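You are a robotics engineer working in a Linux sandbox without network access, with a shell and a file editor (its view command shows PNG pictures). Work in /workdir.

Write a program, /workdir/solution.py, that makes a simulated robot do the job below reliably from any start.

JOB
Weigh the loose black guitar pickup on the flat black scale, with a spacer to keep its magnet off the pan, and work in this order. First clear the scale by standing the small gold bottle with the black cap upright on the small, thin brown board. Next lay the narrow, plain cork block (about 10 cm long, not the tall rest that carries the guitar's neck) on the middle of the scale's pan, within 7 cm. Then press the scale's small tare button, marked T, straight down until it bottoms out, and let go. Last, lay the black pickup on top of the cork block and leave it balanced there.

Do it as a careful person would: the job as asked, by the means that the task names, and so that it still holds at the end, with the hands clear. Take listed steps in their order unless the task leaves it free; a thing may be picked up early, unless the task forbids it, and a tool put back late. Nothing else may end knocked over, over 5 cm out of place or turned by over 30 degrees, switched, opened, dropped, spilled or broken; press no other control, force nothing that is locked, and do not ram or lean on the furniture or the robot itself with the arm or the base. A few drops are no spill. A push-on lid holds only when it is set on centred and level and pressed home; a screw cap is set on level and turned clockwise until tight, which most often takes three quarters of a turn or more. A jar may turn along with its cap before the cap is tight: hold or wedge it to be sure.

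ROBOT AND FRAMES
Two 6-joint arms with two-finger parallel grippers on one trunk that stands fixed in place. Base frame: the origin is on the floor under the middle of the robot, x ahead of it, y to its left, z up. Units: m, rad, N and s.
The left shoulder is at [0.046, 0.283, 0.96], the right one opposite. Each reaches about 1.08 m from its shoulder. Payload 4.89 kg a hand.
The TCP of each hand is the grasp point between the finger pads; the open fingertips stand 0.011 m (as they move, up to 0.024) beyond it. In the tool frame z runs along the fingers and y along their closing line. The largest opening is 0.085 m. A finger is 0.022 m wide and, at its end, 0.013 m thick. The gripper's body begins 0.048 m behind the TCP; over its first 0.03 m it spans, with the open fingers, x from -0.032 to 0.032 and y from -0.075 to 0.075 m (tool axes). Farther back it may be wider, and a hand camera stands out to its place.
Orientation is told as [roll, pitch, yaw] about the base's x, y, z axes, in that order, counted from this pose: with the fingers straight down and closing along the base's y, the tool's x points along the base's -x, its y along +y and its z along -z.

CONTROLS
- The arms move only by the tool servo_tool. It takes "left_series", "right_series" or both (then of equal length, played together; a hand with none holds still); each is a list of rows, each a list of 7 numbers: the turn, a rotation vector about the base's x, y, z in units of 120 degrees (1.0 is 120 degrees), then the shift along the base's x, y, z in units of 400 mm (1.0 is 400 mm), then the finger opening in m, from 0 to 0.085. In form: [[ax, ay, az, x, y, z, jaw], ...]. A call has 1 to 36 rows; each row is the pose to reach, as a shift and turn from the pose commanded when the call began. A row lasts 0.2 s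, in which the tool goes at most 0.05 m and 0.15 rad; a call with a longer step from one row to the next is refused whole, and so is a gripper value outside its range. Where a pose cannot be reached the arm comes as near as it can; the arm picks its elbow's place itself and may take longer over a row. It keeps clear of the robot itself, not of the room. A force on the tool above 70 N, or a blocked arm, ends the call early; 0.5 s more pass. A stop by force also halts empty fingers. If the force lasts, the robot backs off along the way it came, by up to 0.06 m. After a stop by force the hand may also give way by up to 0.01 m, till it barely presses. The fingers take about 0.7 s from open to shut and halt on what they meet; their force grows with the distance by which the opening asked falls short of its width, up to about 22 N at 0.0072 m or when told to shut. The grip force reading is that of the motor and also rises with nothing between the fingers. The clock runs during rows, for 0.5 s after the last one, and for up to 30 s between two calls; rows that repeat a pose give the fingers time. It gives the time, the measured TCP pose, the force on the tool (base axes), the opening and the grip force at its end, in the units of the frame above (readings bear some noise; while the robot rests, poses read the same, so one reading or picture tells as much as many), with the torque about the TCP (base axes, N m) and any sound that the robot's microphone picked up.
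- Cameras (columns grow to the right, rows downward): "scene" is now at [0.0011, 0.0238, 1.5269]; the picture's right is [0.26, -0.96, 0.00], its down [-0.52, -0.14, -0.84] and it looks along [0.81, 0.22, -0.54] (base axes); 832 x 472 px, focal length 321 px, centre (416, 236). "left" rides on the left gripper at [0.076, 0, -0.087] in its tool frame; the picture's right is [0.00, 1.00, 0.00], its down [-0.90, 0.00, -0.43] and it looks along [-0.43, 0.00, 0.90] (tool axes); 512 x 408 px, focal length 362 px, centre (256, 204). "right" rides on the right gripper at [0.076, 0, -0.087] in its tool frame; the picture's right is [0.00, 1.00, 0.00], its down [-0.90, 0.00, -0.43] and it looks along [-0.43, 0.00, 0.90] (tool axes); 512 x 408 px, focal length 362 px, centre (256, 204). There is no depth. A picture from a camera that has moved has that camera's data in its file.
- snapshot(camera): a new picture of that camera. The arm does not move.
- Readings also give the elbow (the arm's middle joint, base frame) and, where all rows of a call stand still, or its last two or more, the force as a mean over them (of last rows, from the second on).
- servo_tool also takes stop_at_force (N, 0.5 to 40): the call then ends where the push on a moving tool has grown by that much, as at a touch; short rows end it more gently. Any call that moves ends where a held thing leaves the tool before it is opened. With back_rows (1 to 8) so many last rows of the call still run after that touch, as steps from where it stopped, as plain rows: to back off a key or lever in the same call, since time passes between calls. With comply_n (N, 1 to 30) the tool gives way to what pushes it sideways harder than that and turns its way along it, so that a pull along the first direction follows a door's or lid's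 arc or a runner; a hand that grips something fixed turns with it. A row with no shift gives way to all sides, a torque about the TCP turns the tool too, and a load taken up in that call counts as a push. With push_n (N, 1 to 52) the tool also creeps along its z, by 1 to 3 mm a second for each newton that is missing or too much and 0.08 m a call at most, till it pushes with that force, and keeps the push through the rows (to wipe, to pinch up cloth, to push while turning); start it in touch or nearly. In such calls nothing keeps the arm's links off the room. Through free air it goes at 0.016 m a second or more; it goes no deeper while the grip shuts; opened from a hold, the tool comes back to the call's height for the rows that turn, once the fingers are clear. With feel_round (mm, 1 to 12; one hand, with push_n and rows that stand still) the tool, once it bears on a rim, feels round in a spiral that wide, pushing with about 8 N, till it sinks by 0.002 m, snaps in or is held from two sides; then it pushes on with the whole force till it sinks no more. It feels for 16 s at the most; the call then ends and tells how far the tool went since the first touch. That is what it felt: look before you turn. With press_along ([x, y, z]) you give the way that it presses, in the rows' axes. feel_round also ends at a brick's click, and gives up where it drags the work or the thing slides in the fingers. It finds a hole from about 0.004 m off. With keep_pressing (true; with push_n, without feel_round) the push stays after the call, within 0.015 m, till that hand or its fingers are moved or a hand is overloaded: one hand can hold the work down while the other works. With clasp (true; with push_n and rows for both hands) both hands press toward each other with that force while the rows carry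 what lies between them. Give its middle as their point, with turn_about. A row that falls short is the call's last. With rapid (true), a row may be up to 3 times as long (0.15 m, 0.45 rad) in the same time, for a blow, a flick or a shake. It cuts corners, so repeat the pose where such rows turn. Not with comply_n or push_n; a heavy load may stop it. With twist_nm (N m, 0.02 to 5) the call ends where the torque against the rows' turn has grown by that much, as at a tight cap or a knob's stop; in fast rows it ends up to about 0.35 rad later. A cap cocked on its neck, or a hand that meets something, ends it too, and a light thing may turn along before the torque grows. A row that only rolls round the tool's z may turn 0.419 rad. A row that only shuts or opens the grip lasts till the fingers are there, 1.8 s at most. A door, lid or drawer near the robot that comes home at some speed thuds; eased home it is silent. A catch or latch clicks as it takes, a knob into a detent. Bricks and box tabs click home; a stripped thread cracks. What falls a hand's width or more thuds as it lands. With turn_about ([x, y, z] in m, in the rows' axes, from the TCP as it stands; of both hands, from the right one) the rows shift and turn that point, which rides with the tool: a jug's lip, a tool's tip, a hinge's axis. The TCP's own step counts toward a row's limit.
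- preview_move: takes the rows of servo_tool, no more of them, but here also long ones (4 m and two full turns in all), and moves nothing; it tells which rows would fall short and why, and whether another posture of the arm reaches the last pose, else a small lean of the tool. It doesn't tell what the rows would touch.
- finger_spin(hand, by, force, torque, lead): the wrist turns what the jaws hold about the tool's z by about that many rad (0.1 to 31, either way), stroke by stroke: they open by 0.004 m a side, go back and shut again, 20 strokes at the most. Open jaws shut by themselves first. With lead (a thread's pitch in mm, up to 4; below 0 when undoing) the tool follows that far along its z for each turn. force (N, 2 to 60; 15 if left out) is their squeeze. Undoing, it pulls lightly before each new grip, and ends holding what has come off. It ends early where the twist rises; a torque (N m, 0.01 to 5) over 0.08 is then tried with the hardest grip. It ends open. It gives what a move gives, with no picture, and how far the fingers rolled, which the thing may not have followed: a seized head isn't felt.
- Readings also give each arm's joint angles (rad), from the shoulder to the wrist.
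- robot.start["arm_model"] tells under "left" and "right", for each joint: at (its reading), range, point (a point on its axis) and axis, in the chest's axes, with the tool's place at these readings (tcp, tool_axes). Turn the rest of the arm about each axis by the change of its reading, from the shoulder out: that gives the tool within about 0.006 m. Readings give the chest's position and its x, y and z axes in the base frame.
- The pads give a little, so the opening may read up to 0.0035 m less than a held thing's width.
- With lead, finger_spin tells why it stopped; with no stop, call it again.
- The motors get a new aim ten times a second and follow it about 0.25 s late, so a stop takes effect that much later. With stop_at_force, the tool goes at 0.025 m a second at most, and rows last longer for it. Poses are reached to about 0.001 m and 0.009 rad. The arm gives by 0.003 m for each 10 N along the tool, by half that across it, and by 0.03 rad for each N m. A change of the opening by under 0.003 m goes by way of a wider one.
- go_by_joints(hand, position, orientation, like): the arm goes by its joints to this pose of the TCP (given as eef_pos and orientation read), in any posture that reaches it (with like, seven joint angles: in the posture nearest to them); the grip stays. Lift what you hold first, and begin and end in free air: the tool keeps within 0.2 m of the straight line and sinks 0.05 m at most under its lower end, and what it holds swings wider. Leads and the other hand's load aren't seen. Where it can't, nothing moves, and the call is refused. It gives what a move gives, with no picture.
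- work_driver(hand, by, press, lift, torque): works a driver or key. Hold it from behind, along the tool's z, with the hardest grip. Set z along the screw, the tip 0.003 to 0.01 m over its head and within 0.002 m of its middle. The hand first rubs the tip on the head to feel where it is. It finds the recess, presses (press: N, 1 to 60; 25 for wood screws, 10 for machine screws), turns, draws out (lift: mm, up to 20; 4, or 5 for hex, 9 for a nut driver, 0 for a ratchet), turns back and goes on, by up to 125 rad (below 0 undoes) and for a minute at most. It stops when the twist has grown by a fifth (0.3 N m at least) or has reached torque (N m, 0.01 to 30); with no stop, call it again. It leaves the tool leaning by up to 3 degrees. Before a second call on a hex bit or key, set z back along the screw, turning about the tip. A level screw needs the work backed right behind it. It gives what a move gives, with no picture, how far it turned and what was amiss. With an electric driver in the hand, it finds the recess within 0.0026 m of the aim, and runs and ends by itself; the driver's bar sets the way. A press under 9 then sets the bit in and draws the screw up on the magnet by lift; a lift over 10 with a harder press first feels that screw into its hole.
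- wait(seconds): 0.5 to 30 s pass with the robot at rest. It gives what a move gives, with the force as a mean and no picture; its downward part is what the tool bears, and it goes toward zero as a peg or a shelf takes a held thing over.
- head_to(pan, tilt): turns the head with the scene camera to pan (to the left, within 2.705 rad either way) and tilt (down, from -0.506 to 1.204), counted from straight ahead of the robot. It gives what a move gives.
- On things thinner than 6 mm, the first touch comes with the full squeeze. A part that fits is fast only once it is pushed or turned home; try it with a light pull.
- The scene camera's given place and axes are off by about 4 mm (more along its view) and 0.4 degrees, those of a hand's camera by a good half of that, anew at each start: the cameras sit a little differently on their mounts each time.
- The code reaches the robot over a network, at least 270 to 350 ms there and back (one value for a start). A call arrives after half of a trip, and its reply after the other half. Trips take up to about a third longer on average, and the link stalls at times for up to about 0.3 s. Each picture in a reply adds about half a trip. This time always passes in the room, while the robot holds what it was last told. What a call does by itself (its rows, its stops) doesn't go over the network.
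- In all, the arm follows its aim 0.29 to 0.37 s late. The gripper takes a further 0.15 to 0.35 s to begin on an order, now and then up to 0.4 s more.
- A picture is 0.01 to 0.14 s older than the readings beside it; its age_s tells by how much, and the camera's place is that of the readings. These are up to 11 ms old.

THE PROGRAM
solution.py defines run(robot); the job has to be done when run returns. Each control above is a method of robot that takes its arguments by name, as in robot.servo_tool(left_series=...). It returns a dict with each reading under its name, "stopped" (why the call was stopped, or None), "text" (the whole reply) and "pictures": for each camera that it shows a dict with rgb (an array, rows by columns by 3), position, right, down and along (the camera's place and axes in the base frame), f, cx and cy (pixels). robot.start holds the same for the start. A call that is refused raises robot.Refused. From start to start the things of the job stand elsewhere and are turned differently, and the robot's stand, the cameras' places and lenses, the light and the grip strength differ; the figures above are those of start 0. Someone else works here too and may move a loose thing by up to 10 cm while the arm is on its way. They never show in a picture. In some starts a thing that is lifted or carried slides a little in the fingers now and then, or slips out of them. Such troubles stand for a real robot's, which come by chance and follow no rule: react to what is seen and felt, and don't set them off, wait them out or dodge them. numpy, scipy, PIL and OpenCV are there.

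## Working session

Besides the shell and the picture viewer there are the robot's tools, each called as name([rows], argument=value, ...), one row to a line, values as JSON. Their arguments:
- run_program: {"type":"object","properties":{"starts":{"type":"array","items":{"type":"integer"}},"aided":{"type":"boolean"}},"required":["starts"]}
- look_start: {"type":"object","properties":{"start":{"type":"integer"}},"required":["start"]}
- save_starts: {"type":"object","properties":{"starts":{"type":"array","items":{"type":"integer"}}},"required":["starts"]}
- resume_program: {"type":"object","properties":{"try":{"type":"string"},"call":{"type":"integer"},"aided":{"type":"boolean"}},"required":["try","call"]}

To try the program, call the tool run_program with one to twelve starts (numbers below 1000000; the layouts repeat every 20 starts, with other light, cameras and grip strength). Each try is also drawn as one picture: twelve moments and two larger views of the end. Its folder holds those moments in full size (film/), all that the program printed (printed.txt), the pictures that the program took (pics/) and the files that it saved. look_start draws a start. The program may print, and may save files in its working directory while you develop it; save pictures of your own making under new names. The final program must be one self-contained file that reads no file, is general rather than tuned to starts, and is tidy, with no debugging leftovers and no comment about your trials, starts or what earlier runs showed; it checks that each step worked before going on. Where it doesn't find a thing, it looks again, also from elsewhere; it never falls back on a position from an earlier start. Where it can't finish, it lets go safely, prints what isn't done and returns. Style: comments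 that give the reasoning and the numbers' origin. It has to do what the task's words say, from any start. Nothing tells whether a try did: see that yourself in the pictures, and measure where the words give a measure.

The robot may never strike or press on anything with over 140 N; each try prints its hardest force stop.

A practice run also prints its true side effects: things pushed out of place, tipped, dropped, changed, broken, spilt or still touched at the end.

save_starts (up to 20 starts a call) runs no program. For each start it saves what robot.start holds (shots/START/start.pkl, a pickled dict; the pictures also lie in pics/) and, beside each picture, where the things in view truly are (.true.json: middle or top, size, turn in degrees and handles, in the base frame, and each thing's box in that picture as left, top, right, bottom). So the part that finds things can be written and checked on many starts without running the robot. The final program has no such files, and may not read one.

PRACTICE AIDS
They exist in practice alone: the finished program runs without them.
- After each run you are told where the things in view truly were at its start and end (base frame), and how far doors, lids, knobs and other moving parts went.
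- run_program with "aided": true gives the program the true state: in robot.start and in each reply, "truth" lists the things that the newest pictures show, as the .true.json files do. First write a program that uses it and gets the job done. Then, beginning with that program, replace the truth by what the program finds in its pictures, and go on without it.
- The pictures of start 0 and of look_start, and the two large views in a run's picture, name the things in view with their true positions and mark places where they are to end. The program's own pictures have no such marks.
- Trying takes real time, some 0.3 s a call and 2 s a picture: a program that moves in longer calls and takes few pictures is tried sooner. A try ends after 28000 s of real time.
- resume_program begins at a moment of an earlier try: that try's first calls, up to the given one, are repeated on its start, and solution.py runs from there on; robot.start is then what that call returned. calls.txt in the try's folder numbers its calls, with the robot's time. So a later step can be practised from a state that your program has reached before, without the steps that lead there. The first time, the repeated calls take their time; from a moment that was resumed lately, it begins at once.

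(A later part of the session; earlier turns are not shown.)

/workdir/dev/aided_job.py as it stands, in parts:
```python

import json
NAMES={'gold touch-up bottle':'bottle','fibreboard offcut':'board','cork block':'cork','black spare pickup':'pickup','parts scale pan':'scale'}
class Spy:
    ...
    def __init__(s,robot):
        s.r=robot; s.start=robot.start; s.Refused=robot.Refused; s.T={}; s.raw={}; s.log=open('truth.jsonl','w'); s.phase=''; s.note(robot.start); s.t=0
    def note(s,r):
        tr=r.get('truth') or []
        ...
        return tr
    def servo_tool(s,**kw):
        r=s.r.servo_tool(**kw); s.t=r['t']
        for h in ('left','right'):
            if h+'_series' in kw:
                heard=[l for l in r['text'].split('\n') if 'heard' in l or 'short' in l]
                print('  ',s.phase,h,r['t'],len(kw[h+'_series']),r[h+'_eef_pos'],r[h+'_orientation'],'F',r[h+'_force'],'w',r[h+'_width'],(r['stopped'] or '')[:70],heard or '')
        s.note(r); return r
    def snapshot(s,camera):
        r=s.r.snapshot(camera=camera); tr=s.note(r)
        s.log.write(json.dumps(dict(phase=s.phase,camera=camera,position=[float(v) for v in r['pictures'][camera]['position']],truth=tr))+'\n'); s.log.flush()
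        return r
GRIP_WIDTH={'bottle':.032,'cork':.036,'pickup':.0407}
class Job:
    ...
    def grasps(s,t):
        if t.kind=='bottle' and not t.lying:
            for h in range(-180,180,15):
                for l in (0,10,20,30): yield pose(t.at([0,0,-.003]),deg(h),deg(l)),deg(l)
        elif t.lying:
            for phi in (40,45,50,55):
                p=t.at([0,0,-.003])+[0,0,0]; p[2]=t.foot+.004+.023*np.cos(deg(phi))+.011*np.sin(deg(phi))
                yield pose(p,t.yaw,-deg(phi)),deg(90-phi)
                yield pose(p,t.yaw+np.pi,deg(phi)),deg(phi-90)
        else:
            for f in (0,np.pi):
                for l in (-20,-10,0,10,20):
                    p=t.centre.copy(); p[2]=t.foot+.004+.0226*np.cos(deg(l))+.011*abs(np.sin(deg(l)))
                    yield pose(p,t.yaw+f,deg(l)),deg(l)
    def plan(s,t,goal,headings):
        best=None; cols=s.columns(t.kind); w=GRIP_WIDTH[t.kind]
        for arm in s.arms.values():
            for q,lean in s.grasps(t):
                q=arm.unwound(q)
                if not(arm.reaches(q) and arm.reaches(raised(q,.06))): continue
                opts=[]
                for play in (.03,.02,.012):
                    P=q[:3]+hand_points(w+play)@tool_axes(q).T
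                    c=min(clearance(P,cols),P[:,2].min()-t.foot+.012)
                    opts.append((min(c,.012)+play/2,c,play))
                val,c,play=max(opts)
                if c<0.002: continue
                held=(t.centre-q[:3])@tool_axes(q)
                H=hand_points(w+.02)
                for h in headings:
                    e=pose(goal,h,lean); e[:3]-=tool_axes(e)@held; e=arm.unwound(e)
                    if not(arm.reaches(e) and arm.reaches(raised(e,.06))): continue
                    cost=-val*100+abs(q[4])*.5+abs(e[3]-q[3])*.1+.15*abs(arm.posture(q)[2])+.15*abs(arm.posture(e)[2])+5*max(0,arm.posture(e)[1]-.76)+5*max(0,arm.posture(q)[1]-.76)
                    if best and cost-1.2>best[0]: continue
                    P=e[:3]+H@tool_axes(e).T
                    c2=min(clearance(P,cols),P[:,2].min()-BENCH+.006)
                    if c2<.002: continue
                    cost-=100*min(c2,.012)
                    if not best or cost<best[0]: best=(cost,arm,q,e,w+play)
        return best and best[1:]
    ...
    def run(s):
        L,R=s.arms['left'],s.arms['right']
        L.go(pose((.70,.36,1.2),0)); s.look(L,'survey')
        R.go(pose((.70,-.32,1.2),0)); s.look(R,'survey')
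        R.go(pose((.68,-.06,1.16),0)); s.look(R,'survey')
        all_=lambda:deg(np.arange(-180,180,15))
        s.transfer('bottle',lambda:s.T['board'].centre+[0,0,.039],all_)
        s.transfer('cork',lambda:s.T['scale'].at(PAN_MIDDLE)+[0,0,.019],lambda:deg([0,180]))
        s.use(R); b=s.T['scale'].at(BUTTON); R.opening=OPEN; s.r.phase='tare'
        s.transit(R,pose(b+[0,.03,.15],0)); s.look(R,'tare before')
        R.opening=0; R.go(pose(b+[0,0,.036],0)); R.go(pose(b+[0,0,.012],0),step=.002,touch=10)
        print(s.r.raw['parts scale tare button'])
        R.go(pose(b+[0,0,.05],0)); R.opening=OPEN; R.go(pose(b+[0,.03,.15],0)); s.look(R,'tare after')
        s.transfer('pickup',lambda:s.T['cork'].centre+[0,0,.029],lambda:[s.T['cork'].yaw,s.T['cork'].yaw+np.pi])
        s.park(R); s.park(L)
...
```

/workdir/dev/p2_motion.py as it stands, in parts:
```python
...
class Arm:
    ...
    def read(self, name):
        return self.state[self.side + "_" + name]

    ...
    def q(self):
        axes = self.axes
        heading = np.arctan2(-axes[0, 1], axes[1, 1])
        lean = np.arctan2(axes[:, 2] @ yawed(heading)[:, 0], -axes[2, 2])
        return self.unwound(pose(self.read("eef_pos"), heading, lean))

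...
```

View /workdir/dev/m1.png

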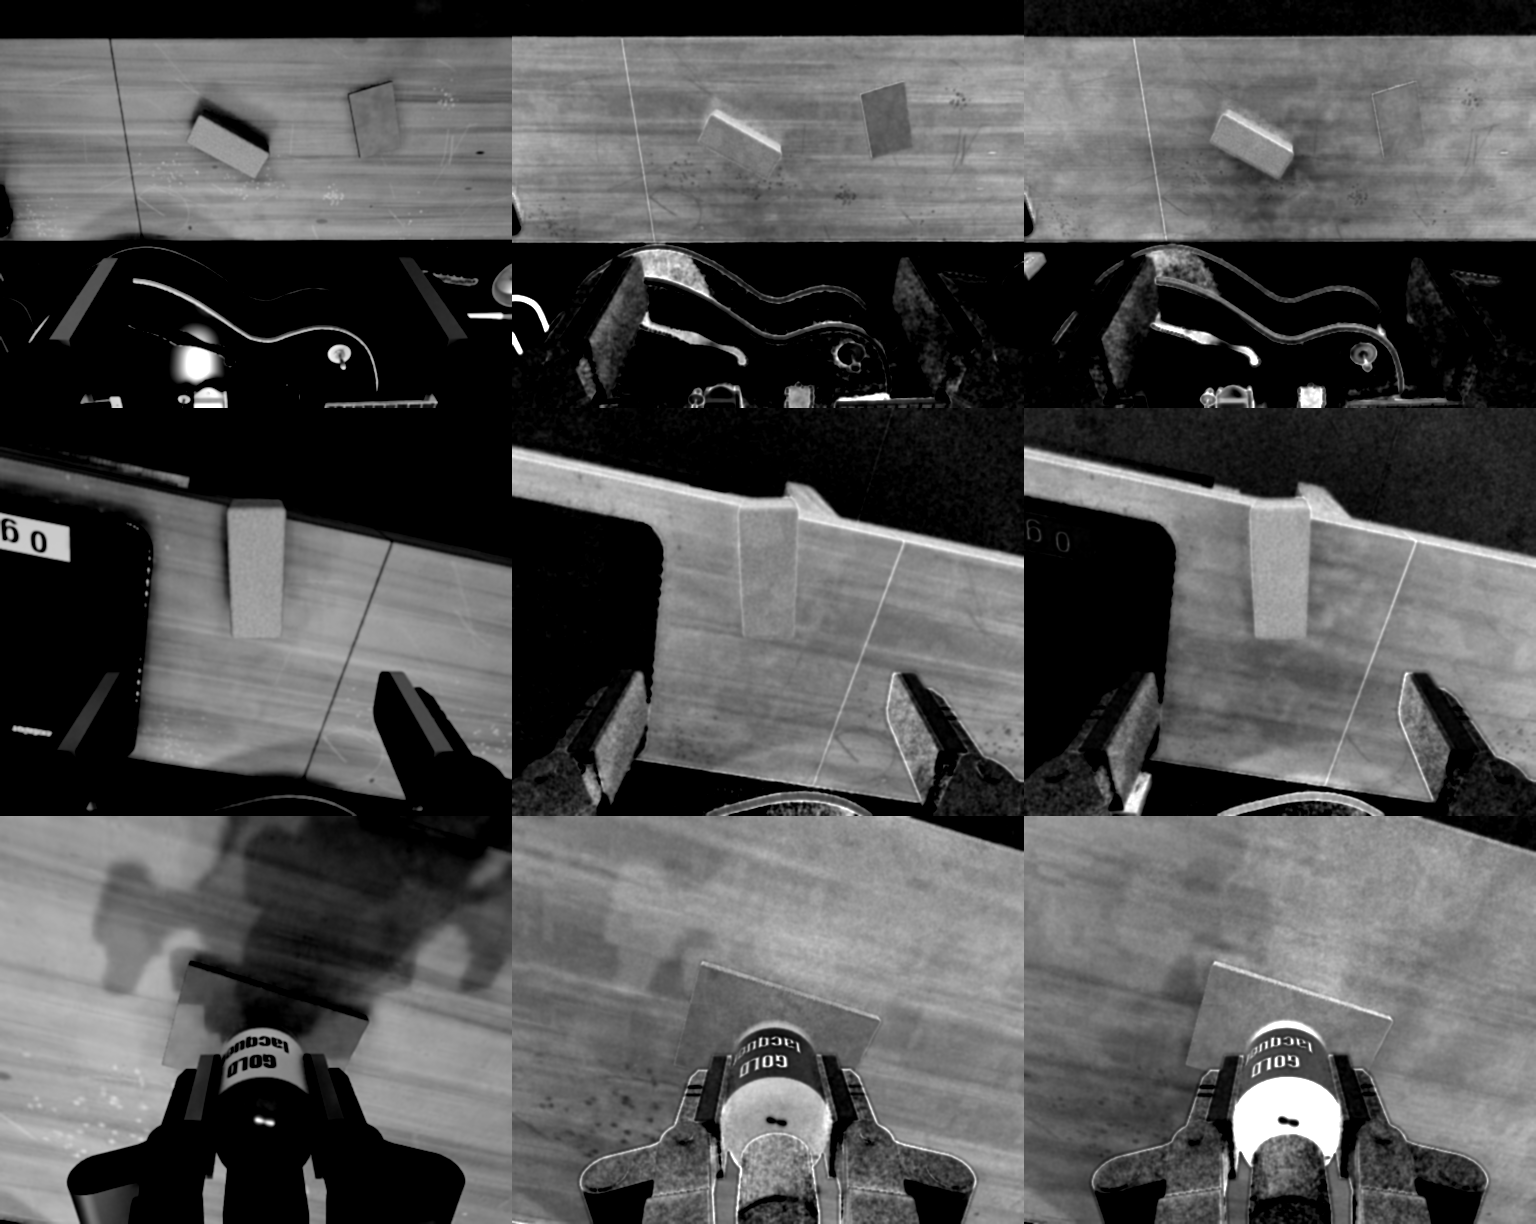

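```bash
cd /workdir; python3 - <<'EOF'
s=open('dev/aided_job.py').read()
s=s.replace("import json\n","import json,zlib\n_log=open('log.txt','w')\ndef print(*a):\n    _log.write(' '.join(map(str,a))+'\\n'); _log.flush()\n")
s=s.replace("""    def servo_tool(s,**kw):
        r=s.r.servo_tool(**kw); s.t=r['t']
""","""    def servo_tool(s,**kw):
        key=[k for k in kw if k.endswith('_series')][0]; rows=kw[key]; kind=s.phase.split(' ')[0]
        if s.phase.endswith('carry') and len(rows)>6 and s.drops.get(kind,0)>0:
            s.drops[kind]-=1; k=int(s.rng.integers(2,len(rows)-1)); w=GRIP_WIDTH[kind]+.012
            rows=[list(x) for x in rows[:k+4]]
            for x in rows[k:]: x[6]=w
            print('FORCED DROP',kind,k); s.r.servo_tool(**{key:rows}); s.r.servo_tool(**{key:[[0,0,0,0,0,z,w] for z in (.1,.2)]})
            r=s.r.servo_tool(**{key:[[0]*7]}); r['stopped']='the held thing left the tool'; s.note(r); return r
        r=s.r.servo_tool(**kw); s.t=r['t']
""")
s=s.replace("s.phase=''; s.note(robot.start); s.t=0","s.phase=''; s.note(robot.start); s.t=0\n        s.rng=np.random.default_rng(zlib.crc32(robot.start['pictures']['left']['rgb'].tobytes())); s.drops=dict(bottle=2,cork=2,pickup=2)")
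s=s.replace("""                for l in (-20,-10,0,10,20):
                    p=t.centre.copy(); p[2]=t.foot+.004+""","""                for l,up in itertools.product((-20,-10,0,10,20),(0,.017) if t.kind=='cork' else (0,)):
                    p=t.centre.copy(); p[2]=t.foot+up+.004+""")
s=s.replace("cost=-val*100+","cost=(q[2]-t.foot)*20-val*100+")
s=s.replace("step=.002,touch=10","step=.002,touch=25")
open('dev/aided_job.py','w').write(s)
EOF
cat dev/p0_head.py dev/p2_motion.py dev/aided_job.py > solution.py
```

```text
(no output)
```

run_program(starts=[12,13,14,15,16,17,18,19,23,26,29,30], aided=true)

```text
start 12: the program ran to its end; ended at 175 s after 101 calls; force stops 0; side effects: touch up tipped; picture: runs/004_start12/film.png
truly, at the start (base frame, m): gold touch-up bottle middle [0.778, 0.0, 0.909], turned -90.0 degrees; fibreboard offcut middle [0.821, 0.492, 0.863], turned -6.0 degrees; cork block middle [0.829, 0.345, 0.879], turned 83.0 degrees; parts scale pan top [0.778, 0.0, 0.878], turned -90.0 degrees; parts scale tare button middle [0.674, -0.055, 0.879], slid to -0.0 (shut 0.0, open 0.002); black spare pickup middle [0.758, -0.146, 0.87], turned 6.0 degrees; gold touch-up bottle cap middle [0.778, 0.0, 0.94], turned -90.0 degrees
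truly, at the end (base frame, m): gold touch-up bottle middle [0.844, 0.272, 0.875], turned -58.0 degrees; fibreboard offcut middle [0.821, 0.492, 0.863], turned -6.0 degrees; cork block middle [0.778, -0.001, 0.897], turned 0.0 degrees; parts scale pan top [0.778, 0.0, 0.878], turned -90.0 degrees; parts scale tare button middle [0.674, -0.055, 0.879], slid to -0.0 (shut 0.0, open 0.002); black spare pickup middle [0.761, -0.116, 0.87], turned -3.0 degrees
truly, parts that move: parts scale tare button slides from 0 (shut) to 2 (open) mm: -0 at the start, -0 to 2 on the way, -0 at the end; pickup selector switch turns from -22 (shut) to 22 (open) degrees: -0 at the start, -0 to -0 on the way, -0 at the end; bass thumbwheel turns from 0 (shut) to 360 (open) degrees: 0 at the start, 0 to 0 on the way, 0 at the end; tailpiece turns from 0 (shut) to 110 (open) degrees: -0 at the start, -0 to -0 on the way, -0 at the end; top tool chest drawer slides from 0 (shut) to 375 (open) mm: 0 at the start, 0 to 0 on the way, 0 at the end; neck tone knob turns from 0 (shut) to 300 (open) degrees: 0 at the start, 0 to 0 on the way, 0 at the end; second tool chest drawer slides from 0 (shut) to 375 (open) mm: 0 at the start, 0 to 0 on the way, 0 at the end

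start 13: the program ran to its end; ended at 115 s after 59 calls; force stops 0; side effects: none; picture: runs/004_start13/film.png
truly, at the start (base frame, m): gold touch-up bottle middle [0.778, 0.0, 0.909], turned -90.0 degrees; fibreboard offcut middle [0.731, 0.391, 0.863], turned 64.0 degrees; cork block middle [0.845, 0.158, 0.879], turned -82.0 degrees; parts scale pan top [0.778, 0.0, 0.878], turned -90.0 degrees; parts scale tare button middle [0.674, -0.055, 0.879], slid to -0.0 (shut 0.0, open 0.002); black spare pickup middle [0.676, -0.466, 0.87], turned 19.0 degrees; gold touch-up bottle cap middle [0.778, 0.0, 0.94], turned -90.0 degrees
truly, at the end (base frame, m): gold touch-up bottle middle [0.73, 0.391, 0.897], turned -110.0 degrees; fibreboard offcut middle [0.731, 0.391, 0.863], turned 64.0 degrees; cork block middle [0.845, 0.158, 0.879], turned -82.0 degrees; parts scale pan top [0.778, 0.0, 0.878], turned -90.0 degrees; black spare pickup middle [0.676, -0.466, 0.87], turned 19.0 degrees; gold touch-up bottle cap middle [0.73, 0.391, 0.928], turned -110.0 degrees
truly, parts that move: parts scale tare button slides from 0 (shut) to 2 (open) mm: -0 at the start, -0 to 2 on the way, -0 at the end; pickup selector switch turns from -22 (shut) to 22 (open) degrees: -0 at the start, -0 to -0 on the way, -0 at the end; bass thumbwheel turns from 0 (shut) to 360 (open) degrees: 0 at the start, 0 to 0 on the way, 0 at the end; tailpiece turns from 0 (shut) to 110 (open) degrees: -0 at the start, -0 to -0 on the way, -0 at the end; top tool chest drawer slides from 0 (shut) to 375 (open) mm: 0 at the start, 0 to 0 on the way, 0 at the end; neck volume knob turns from 0 (shut) to 300 (open) degrees: 0 at the start, 0 to 0 on the way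, 0 at the end; second tool chest drawer slides from 0 (shut) to 375 (open) mm: 0 at the start, 0 to 0 on the way, 0 at the end

start 14: the program ran to its end; ended at 265 s after 157 calls; force stops 0; side effects: mdf offcut was pushed out of place; picture: runs/004_start14/film.png
truly, at the start (base frame, m): gold touch-up bottle middle [0.828, -0.05, 0.909], turned -90.0 degrees; fibreboard offcut middle [0.807, 0.359, 0.863], turned -137.0 degrees; cork block middle [0.845, 0.137, 0.879], turned -13.0 degrees; parts scale pan top [0.828, -0.05, 0.878], turned -90.0 degrees; parts scale tare button middle [0.724, -0.105, 0.879], slid to -0.0 (shut 0.0, open 0.002); black spare pickup middle [0.837, -0.477, 0.87], turned 0.0 degrees; gold touch-up bottle cap middle [0.828, -0.05, 0.94], turned -90.0 degrees
truly, at the end (base frame, m): gold touch-up bottle middle [0.806, 0.414, 0.897], turned -12.0 degrees; fibreboard offcut middle [0.805, 0.414, 0.863], turned -140.0 degrees; cork block middle [0.827, -0.05, 0.896], turned 0.0 degrees; parts scale pan top [0.828, -0.05, 0.878], turned -90.0 degrees; parts scale tare button middle [0.724, -0.105, 0.879], slid to -0.0 (shut 0.0, open 0.002); black spare pickup middle [0.827, -0.055, 0.924], turned 0.0 degrees; gold touch-up bottle cap middle [0.806, 0.414, 0.928], turned -12.0 degrees
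truly, parts that move: parts scale tare button slides from 0 (shut) to 2 (open) mm: -0 at the start, -0 to 2 on the way, -0 at the end; pickup selector switch turns from -22 (shut) to 22 (open) degrees: -0 at the start, -0 to -0 on the way, -0 at the end; tailpiece turns from 0 (shut) to 110 (open) degrees: -0 at the start, -0 to -0 on the way, -0 at the end; top tool chest drawer slides from 0 (shut) to 375 (open) mm: 0 at the start, 0 to 0 on the way, 0 at the end; neck volume knob turns from 0 (shut) to 300 (open) degrees: 0 at the start, 0 to 0 on the way, 0 at the end; neck tone knob turns from 0 (shut) to 300 (open) degrees: 0 at the start, 0 to 0 on the way, 0 at the end; second tool chest drawer slides from 0 (shut) to 375 (open) mm: 0 at the start, 0 to 0 on the way, 0 at the end; spare pot's shaft turns from 0 (shut) to 300 (open) degrees: 0 at the start, 0 to 0 on the way, 0 at the end

start 15: the program ran to its end; ended at 231 s after 130 calls; force stops 0; side effects: none; picture: runs/004_start15/film.png
truly, at the start (base frame, m): gold touch-up bottle middle [0.728, -0.05, 0.909], turned -90.0 degrees; fibreboard offcut middle [0.735, 0.259, 0.863], turned -140.0 degrees; cork block middle [0.657, 0.126, 0.879], turned -88.0 degrees; parts scale pan top [0.728, -0.05, 0.878], turned -90.0 degrees; parts scale tare button middle [0.624, -0.105, 0.879], slid to -0.0 (shut 0.0, open 0.002); black spare pickup middle [0.756, -0.458, 0.87], turned 45.0 degrees; gold touch-up bottle cap middle [0.728, -0.05, 0.94], turned -90.0 degrees; parts scale middle [0.71, -0.05, 0.869], turned -90.0 degrees
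truly, at the end (base frame, m): gold touch-up bottle middle [0.735, 0.259, 0.897], turned 15.0 degrees; fibreboard offcut middle [0.735, 0.259, 0.863], turned -140.0 degrees; cork block middle [0.729, -0.05, 0.897], turned -180.0 degrees; parts scale tare button middle [0.624, -0.105, 0.879], slid to -0.0 (shut 0.0, open 0.002); black spare pickup middle [0.729, -0.161, 0.87], turned 1.0 degrees; gold touch-up bottle cap middle [0.735, 0.259, 0.928], turned 15.0 degrees
truly, parts that move: parts scale tare button slides from 0 (shut) to 2 (open) mm: -0 at the start, -0 to 2 on the way, -0 at the end; pickup selector switch turns from -22 (shut) to 22 (open) degrees: -0 at the start, -0 to -0 on the way, -0 at the end; bass thumbwheel turns from 0 (shut) to 360 (open) degrees: 0 at the start, 0 to 0 on the way, 0 at the end; tailpiece turns from 0 (shut) to 110 (open) degrees: -0 at the start, -0 to -0 on the way, -0 at the end; top tool chest drawer slides from 0 (shut) to 375 (open) mm: 0 at the start, 0 to 0 on the way, 0 at the end; neck volume knob turns from 0 (shut) to 300 (open) degrees: 0 at the start, 0 to 0 on the way, 0 at the end; neck tone knob turns from 0 (shut) to 300 (open) degrees: 0 at the start, 0 to 0 on the way, 0 at the end; second tool chest drawer slides from 0 (shut) to 375 (open) mm: 0 at the start, 0 to 0 on the way, 0 at the end

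start 16: the program ran to its end; ended at 273 s after 149 calls; force stops 0; side effects: none; picture: runs/004_start16/film.png
truly, at the start (base frame, m): gold touch-up bottle middle [0.728, -0.05, 0.909], turned -90.0 degrees; fibreboard offcut middle [0.745, 0.277, 0.863], turned 113.0 degrees; cork block middle [0.689, 0.127, 0.879], turned -68.0 degrees; parts scale pan top [0.728, -0.05, 0.878], turned -90.0 degrees; parts scale tare button middle [0.624, -0.105, 0.879], slid to -0.0 (shut 0.0, open 0.002); black spare pickup middle [0.744, -0.41, 0.87], turned 85.0 degrees; gold touch-up bottle cap middle [0.728, -0.05, 0.94], turned -90.0 degrees; parts scale middle [0.71, -0.05, 0.869], turned -90.0 degrees
truly, at the end (base frame, m): gold touch-up bottle middle [0.745, 0.277, 0.897], turned -20.0 degrees; fibreboard offcut middle [0.745, 0.277, 0.863], turned 113.0 degrees; cork block middle [0.728, -0.05, 0.897], turned 0.0 degrees; parts scale pan top [0.728, -0.05, 0.878], turned -90.0 degrees; parts scale tare button middle [0.624, -0.105, 0.879], slid to -0.0 (shut 0.0, open 0.002); black spare pickup middle [0.727, -0.045, 0.926], turned 180.0 degrees; gold touch-up bottle cap middle [0.745, 0.277, 0.928], turned -20.0 degrees
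truly, parts that move: parts scale tare button slides from 0 (shut) to 2 (open) mm: -0 at the start, -0 to 2 on the way, -0 at the end; pickup selector switch turns from -22 (shut) to 22 (open) degrees: -0 at the start, -0 to -0 on the way, -0 at the end; bass thumbwheel turns from 0 (shut) to 360 (open) degrees: 0 at the start, 0 to 0 on the way, 0 at the end; tailpiece turns from 0 (shut) to 110 (open) degrees: -0 at the start, -0 to -0 on the way, -0 at the end; top tool chest drawer slides from 0 (shut) to 375 (open) mm: 0 at the start, 0 to 0 on the way, 0 at the end; neck volume knob turns from 0 (shut) to 300 (open) degrees: 0 at the start, 0 to 0 on the way, 0 at the end; neck tone knob turns from 0 (shut) to 300 (open) degrees: 0 at the start, 0 to 0 on the way, 0 at the end; second tool chest drawer slides from 0 (shut) to 375 (open) mm: 0 at the start, 0 to 0 on the way, 0 at the end

start 17: the program ran to its end; ended at 225 s after 137 calls; force stops 0; side effects: touch up tipped; picture: runs/004_start17/film.png
truly, at the start (base frame, m): gold touch-up bottle middle [0.728, 0.0, 0.909], turned -90.0 degrees; fibreboard offcut middle [0.755, 0.548, 0.863], turned -52.0 degrees; cork block middle [0.631, 0.261, 0.879], turned 141.0 degrees; parts scale pan top [0.728, 0.0, 0.878], turned -90.0 degrees; parts scale tare button middle [0.624, -0.055, 0.879], slid to -0.0 (shut 0.0, open 0.002); black spare pickup middle [0.705, -0.444, 0.87], turned -112.0 degrees; gold touch-up bottle cap middle [0.728, 0.0, 0.94], turned -90.0 degrees; parts scale middle [0.71, 0.0, 0.869], turned -90.0 degrees
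truly, at the end (base frame, m): gold touch-up bottle middle [0.785, 0.287, 0.875], turned -89.0 degrees; fibreboard offcut middle [0.755, 0.548, 0.863], turned -52.0 degrees; cork block middle [0.726, 0.001, 0.897], turned -180.0 degrees; parts scale pan top [0.728, 0.0, 0.878], turned -90.0 degrees; parts scale tare button middle [0.624, -0.055, 0.879], slid to -0.0 (shut 0.0, open 0.002); black spare pickup middle [0.724, -0.163, 0.885], turned 178.0 degrees
truly, parts that move: parts scale tare button slides from 0 (shut) to 2 (open) mm: -0 at the start, -0 to 2 on the way, -0 at the end; pickup selector switch turns from -22 (shut) to 22 (open) degrees: -0 at the start, -0 to -0 on the way, -0 at the end; bass thumbwheel turns from 0 (shut) to 360 (open) degrees: 0 at the start, 0 to 0 on the way, 0 at the end; tailpiece turns from 0 (shut) to 110 (open) degrees: -0 at the start, -0 to -0 on the way, -0 at the end; top tool chest drawer slides from 0 (shut) to 375 (open) mm: 0 at the start, 0 to 0 on the way, 0 at the end; second tool chest drawer slides from 0 (shut) to 375 (open) mm: 0 at the start, 0 to 0 on the way, 0 at the end; third tool chest drawer slides from 0 (shut) to 375 (open) mm: 0 at the start, 0 to 0 on the way, 0 at the end

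start 18: the program ran to its end; ended at 237 s after 125 calls; force stops 0; side effects: none; picture: runs/004_start18/film.png
truly, at the start (base frame, m): gold touch-up bottle middle [0.728, -0.05, 0.909], turned -90.0 degrees; fibreboard offcut middle [0.668, 0.292, 0.863], turned 14.0 degrees; cork block middle [0.729, 0.4, 0.879], turned -155.0 degrees; parts scale pan top [0.728, -0.05, 0.878], turned -90.0 degrees; parts scale tare button middle [0.624, -0.105, 0.879], slid to -0.0 (shut 0.0, open 0.002); black spare pickup middle [0.612, -0.478, 0.87], turned -107.0 degrees; gold touch-up bottle cap middle [0.728, -0.05, 0.94], turned -90.0 degrees; parts scale middle [0.71, -0.05, 0.869], turned -90.0 degrees
truly, at the end (base frame, m): gold touch-up bottle middle [0.666, 0.323, 0.897], turned -58.0 degrees; fibreboard offcut middle [0.67, 0.322, 0.863], turned 18.0 degrees; cork block middle [0.725, -0.071, 0.897], turned -180.0 degrees; parts scale pan top [0.725, -0.071, 0.878], turned -95.0 degrees; parts scale tare button middle [0.616, -0.116, 0.879], slid to -0.0 (shut 0.0, open 0.002); black spare pickup middle [0.706, -0.178, 0.878], turned 178.0 degrees; gold touch-up bottle cap middle [0.666, 0.323, 0.928], turned -58.0 degrees
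truly, parts that move: parts scale tare button slides from 0 (shut) to 2 (open) mm: -0 at the start, -0 to 2 on the way, -0 at the end; pickup selector switch turns from -22 (shut) to 22 (open) degrees: -0 at the start, -0 to -0 on the way, -0 at the end; bass thumbwheel turns from 0 (shut) to 360 (open) degrees: 0 at the start, 0 to 0 on the way, 0 at the end; tailpiece turns from 0 (shut) to 110 (open) degrees: -0 at the start, -0 to -0 on the way, -0 at the end; top tool chest drawer slides from 0 (shut) to 375 (open) mm: 0 at the start, 0 to 0 on the way, 0 at the end; neck volume knob turns from 0 (shut) to 300 (open) degrees: 0 at the start, 0 to 0 on the way, 0 at the end; second tool chest drawer slides from 0 (shut) to 375 (open) mm: 0 at the start, 0 to 0 on the way, 0 at the end; heat dial turns from 0 (shut) to 180 (open) degrees: 0 at the start, 0 to 0 on the way, 0 at the end

start 19: the program ran to its end; ended at 209 s after 115 calls; force stops 0; side effects: touch up tipped; picture: runs/004_start19/film.png
truly, at the start (base frame, m): gold touch-up bottle middle [0.778, -0.05, 0.909], turned -90.0 degrees; fibreboard offcut middle [0.739, 0.472, 0.863], turned 101.0 degrees; cork block middle [0.683, 0.218, 0.879], turned 136.0 degrees; parts scale pan top [0.778, -0.05, 0.878], turned -90.0 degrees; parts scale tare button middle [0.674, -0.105, 0.879], slid to -0.0 (shut 0.0, open 0.002); black spare pickup middle [0.703, -0.488, 0.87], turned 7.0 degrees; gold touch-up bottle cap middle [0.778, -0.05, 0.94], turned -90.0 degrees; parts scale middle [0.76, -0.05, 0.869], turned -90.0 degrees
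truly, at the end (base frame, m): gold touch-up bottle middle [0.789, 0.43, 0.875], turned -69.0 degrees; fibreboard offcut middle [0.739, 0.473, 0.863], turned 102.0 degrees; cork block middle [0.778, -0.051, 0.896], turned 180.0 degrees; parts scale pan top [0.778, -0.05, 0.878], turned -90.0 degrees; parts scale tare button middle [0.674, -0.105, 0.879], slid to -0.0 (shut 0.0, open 0.002); black spare pickup middle [0.76, -0.166, 0.87], turned -4.0 degrees
truly, parts that move: parts scale tare button slides from 0 (shut) to 2 (open) mm: -0 at the start, -0 to 2 on the way, -0 at the end; pickup selector switch turns from -22 (shut) to 22 (open) degrees: -0 at the start, -0 to -0 on the way, -0 at the end; bass thumbwheel turns from 0 (shut) to 360 (open) degrees: 0 at the start, 0 to 0 on the way, 0 at the end; tailpiece turns from 0 (shut) to 110 (open) degrees: -0 at the start, -0 to -0 on the way, -0 at the end; top tool chest drawer slides from 0 (shut) to 375 (open) mm: 0 at the start, 0 to 0 on the way, 0 at the end; neck volume knob turns from 0 (shut) to 300 (open) degrees: 0 at the start, 0 to 0 on the way, 0 at the end; second tool chest drawer slides from 0 (shut) to 375 (open) mm: 0 at the start, 0 to 0 on the way, 0 at the end; third tool chest drawer slides from 0 (shut) to 375 (open) mm: 0 at the start, 0 to 0 on the way, 0 at the end

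start 23: the program ran to its end; ended at 155 s after 87 calls; force stops 0; side effects: touch up tipped; picture: runs/004_start23/film.png
truly, at the start (base frame, m): gold touch-up bottle middle [0.778, -0.05, 0.909], turned -90.0 degrees; fibreboard offcut middle [0.678, 0.397, 0.863], turned -139.0 degrees; cork block middle [0.665, 0.107, 0.879], turned -168.0 degrees; parts scale pan top [0.778, -0.05, 0.878], turned -90.0 degrees; parts scale tare button middle [0.674, -0.105, 0.879], slid to -0.0 (shut 0.0, open 0.002); black spare pickup middle [0.707, -0.309, 0.87], turned 84.0 degrees; gold touch-up bottle cap middle [0.778, -0.05, 0.94], turned -90.0 degrees; parts scale middle [0.76, -0.05, 0.869], turned -90.0 degrees; green battery middle [0.91, 0.015, 0.887], turned -90.0 degrees
truly, at the end (base frame, m): gold touch-up bottle middle [0.718, 0.142, 0.875], turned -164.0 degrees; fibreboard offcut middle [0.678, 0.397, 0.863], turned -139.0 degrees; cork block middle [0.777, -0.05, 0.897], turned 180.0 degrees; parts scale pan top [0.778, -0.05, 0.878], turned -90.0 degrees; black spare pickup middle [0.766, -0.176, 0.87], turned 9.0 degrees
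truly, parts that move: parts scale tare button slides from 0 (shut) to 2 (open) mm: -0 at the start, -0 to 2 on the way, -0 at the end; pickup selector switch turns from -22 (shut) to 22 (open) degrees: -0 at the start, -0 to -0 on the way, -0 at the end; bass thumbwheel turns from 0 (shut) to 360 (open) degrees: 0 at the start, 0 to 0 on the way, 0 at the end; tailpiece turns from 0 (shut) to 110 (open) degrees: -0 at the start, -0 to -0 on the way, -0 at the end; top tool chest drawer slides from 0 (shut) to 375 (open) mm: 0 at the start, 0 to 0 on the way, 0 at the end; second tool chest drawer slides from 0 (shut) to 375 (open) mm: 0 at the start, 0 to 0 on the way, 0 at the end; third tool chest drawer slides from 0 (shut) to 375 (open) mm: 0 at the start, 0 to 0 on the way, 0 at the end

start 26: the program ran to its end; ended at 253 s after 147 calls; force stops 0; side effects: none; picture: runs/004_start26/film.png
truly, at the start (base frame, m): gold touch-up bottle middle [0.778, -0.1, 0.909], turned -90.0 degrees; fibreboard offcut middle [0.816, 0.501, 0.863], turned 175.0 degrees; cork block middle [0.839, 0.051, 0.879], turned -118.0 degrees; parts scale pan top [0.778, -0.1, 0.878], turned -90.0 degrees; parts scale tare button middle [0.674, -0.155, 0.879], slid to -0.0 (shut 0.0, open 0.002); black spare pickup middle [0.71, -0.42, 0.87], turned -37.0 degrees; gold touch-up bottle cap middle [0.778, -0.1, 0.94], turned -90.0 degrees; parts scale middle [0.76, -0.1, 0.869], turned -90.0 degrees
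truly, at the end (base frame, m): gold touch-up bottle middle [0.82, 0.538, 0.897], turned -57.0 degrees; fibreboard offcut middle [0.821, 0.539, 0.863], turned 164.0 degrees; cork block middle [0.777, -0.099, 0.897], turned 180.0 degrees; parts scale tare button middle [0.674, -0.155, 0.879], slid to -0.0 (shut 0.0, open 0.002); black spare pickup middle [0.777, -0.105, 0.926], turned 0.0 degrees; gold touch-up bottle cap middle [0.82, 0.538, 0.928], turned -57.0 degrees
truly, parts that move: parts scale tare button slides from 0 (shut) to 2 (open) mm: -0 at the start, -0 to 2 on the way, -0 at the end; pickup selector switch turns from -22 (shut) to 22 (open) degrees: -0 at the start, -0 to -0 on the way, -0 at the end; tailpiece turns from 0 (shut) to 110 (open) degrees: -0 at the start, -0 to -0 on the way, -0 at the end; bass thumbwheel turns from 0 (shut) to 360 (open) degrees: 0 at the start, 0 to 0 on the way, 0 at the end; top tool chest drawer slides from 0 (shut) to 375 (open) mm: 0 at the start, 0 to 0 on the way, 0 at the end; neck volume knob turns from 0 (shut) to 300 (open) degrees: 0 at the start, 0 to 0 on the way, 0 at the end; neck tone knob turns from 0 (shut) to 300 (open) degrees: 0 at the start, 0 to 0 on the way, 0 at the end; second tool chest drawer slides from 0 (shut) to 375 (open) mm: 0 at the start, 0 to 0 on the way, 0 at the end

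start 29: the program ran to its end; ended at 147 s after 75 calls; force stops 0; side effects: touch up tipped; picture: runs/004_start29/film.png
truly, at the start (base frame, m): gold touch-up bottle middle [0.778, -0.1, 0.909], turned -90.0 degrees; fibreboard offcut middle [0.718, 0.185, 0.863], turned -169.0 degrees; cork block middle [0.709, 0.072, 0.879], turned -37.0 degrees; parts scale pan top [0.778, -0.1, 0.878], turned -90.0 degrees; parts scale tare button middle [0.674, -0.155, 0.879], slid to -0.0 (shut 0.0, open 0.002); black spare pickup middle [0.691, -0.433, 0.87], turned -80.0 degrees; gold touch-up bottle cap middle [0.778, -0.1, 0.94], turned -90.0 degrees; parts scale middle [0.76, -0.1, 0.869], turned -90.0 degrees
truly, at the end (base frame, m): gold touch-up bottle middle [0.712, 0.134, 0.876], turned 66.0 degrees; fibreboard offcut middle [0.718, 0.186, 0.863], turned -171.0 degrees; cork block middle [0.707, 0.073, 0.879], turned -37.0 degrees; parts scale pan top [0.778, -0.1, 0.878], turned -90.0 degrees; black spare pickup middle [0.704, 0.069, 0.908], turned -37.0 degrees
truly, parts that move: parts scale tare button slides from 0 (shut) to 2 (open) mm: -0 at the start, -0 to 2 on the way, -0 at the end; pickup selector switch turns from -22 (shut) to 22 (open) degrees: -0 at the start, -0 to -0 on the way, -0 at the end; tailpiece turns from 0 (shut) to 110 (open) degrees: -0 at the start, -0 to -0 on the way, -0 at the end; bass thumbwheel turns from 0 (shut) to 360 (open) degrees: 0 at the start, 0 to 0 on the way, 0 at the end; top tool chest drawer slides from 0 (shut) to 375 (open) mm: 0 at the start, 0 to 0 on the way, 0 at the end; second tool chest drawer slides from 0 (shut) to 375 (open) mm: 0 at the start, 0 to 0 on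 the way, 0 at the end; heat dial turns from 0 (shut) to 180 (open) degrees: 0 at the start, 0 to 0 on the way, 0 at the end; third tool chest drawer slides from 0 (shut) to 375 (open) mm: 0 at the start, 0 to 0 on the way, 0 at the end

start 30: the program ran to its end; ended at 152 s after 87 calls; force stops 0; side effects: touch up tipped; picture: runs/004_start30/film.png
truly, at the start (base frame, m): gold touch-up bottle middle [0.828, -0.05, 0.909], turned -90.0 degrees; fibreboard offcut middle [0.73, 0.465, 0.863], turned -129.0 degrees; cork block middle [0.761, 0.114, 0.879], turned 179.0 degrees; parts scale pan top [0.828, -0.05, 0.878], turned -90.0 degrees; parts scale tare button middle [0.724, -0.105, 0.879], slid to -0.0 (shut 0.0, open 0.002); black spare pickup middle [0.782, -0.467, 0.87], turned -11.0 degrees; gold touch-up bottle cap middle [0.828, -0.05, 0.94], turned -90.0 degrees; parts scale middle [0.81, -0.05, 0.869], turned -90.0 degrees
truly, at the end (base frame, m): gold touch-up bottle middle [0.832, 0.079, 0.875], turned 5.0 degrees; fibreboard offcut middle [0.73, 0.465, 0.863], turned -129.0 degrees; cork block middle [0.829, -0.049, 0.897], turned -180.0 degrees; parts scale pan top [0.828, -0.05, 0.878], turned -90.0 degrees; parts scale tare button middle [0.724, -0.105, 0.879], slid to -0.0 (shut 0.0, open 0.002); black spare pickup middle [0.823, -0.105, 0.888], turned -4.0 degrees
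truly, parts that move: parts scale tare button slides from 0 (shut) to 2 (open) mm: -0 at the start, -0 to 2 on the way, -0 at the end; pickup selector switch turns from -22 (shut) to 22 (open) degrees: -0 at the start, -0 to -0 on the way, -0 at the end; tailpiece turns from 0 (shut) to 110 (open) degrees: -0 at the start, -0 to -0 on the way, -0 at the end; top tool chest drawer slides from 0 (shut) to 375 (open) mm: 0 at the start, 0 to 0 on the way, 0 at the end; second tool chest drawer slides from 0 (shut) to 375 (open) mm: 0 at the start, 0 to 0 on the way, 0 at the end; third tool chest drawer slides from 0 (shut) to 375 (open) mm: 0 at the start, 0 to 0 on the way, 0 at the end
```

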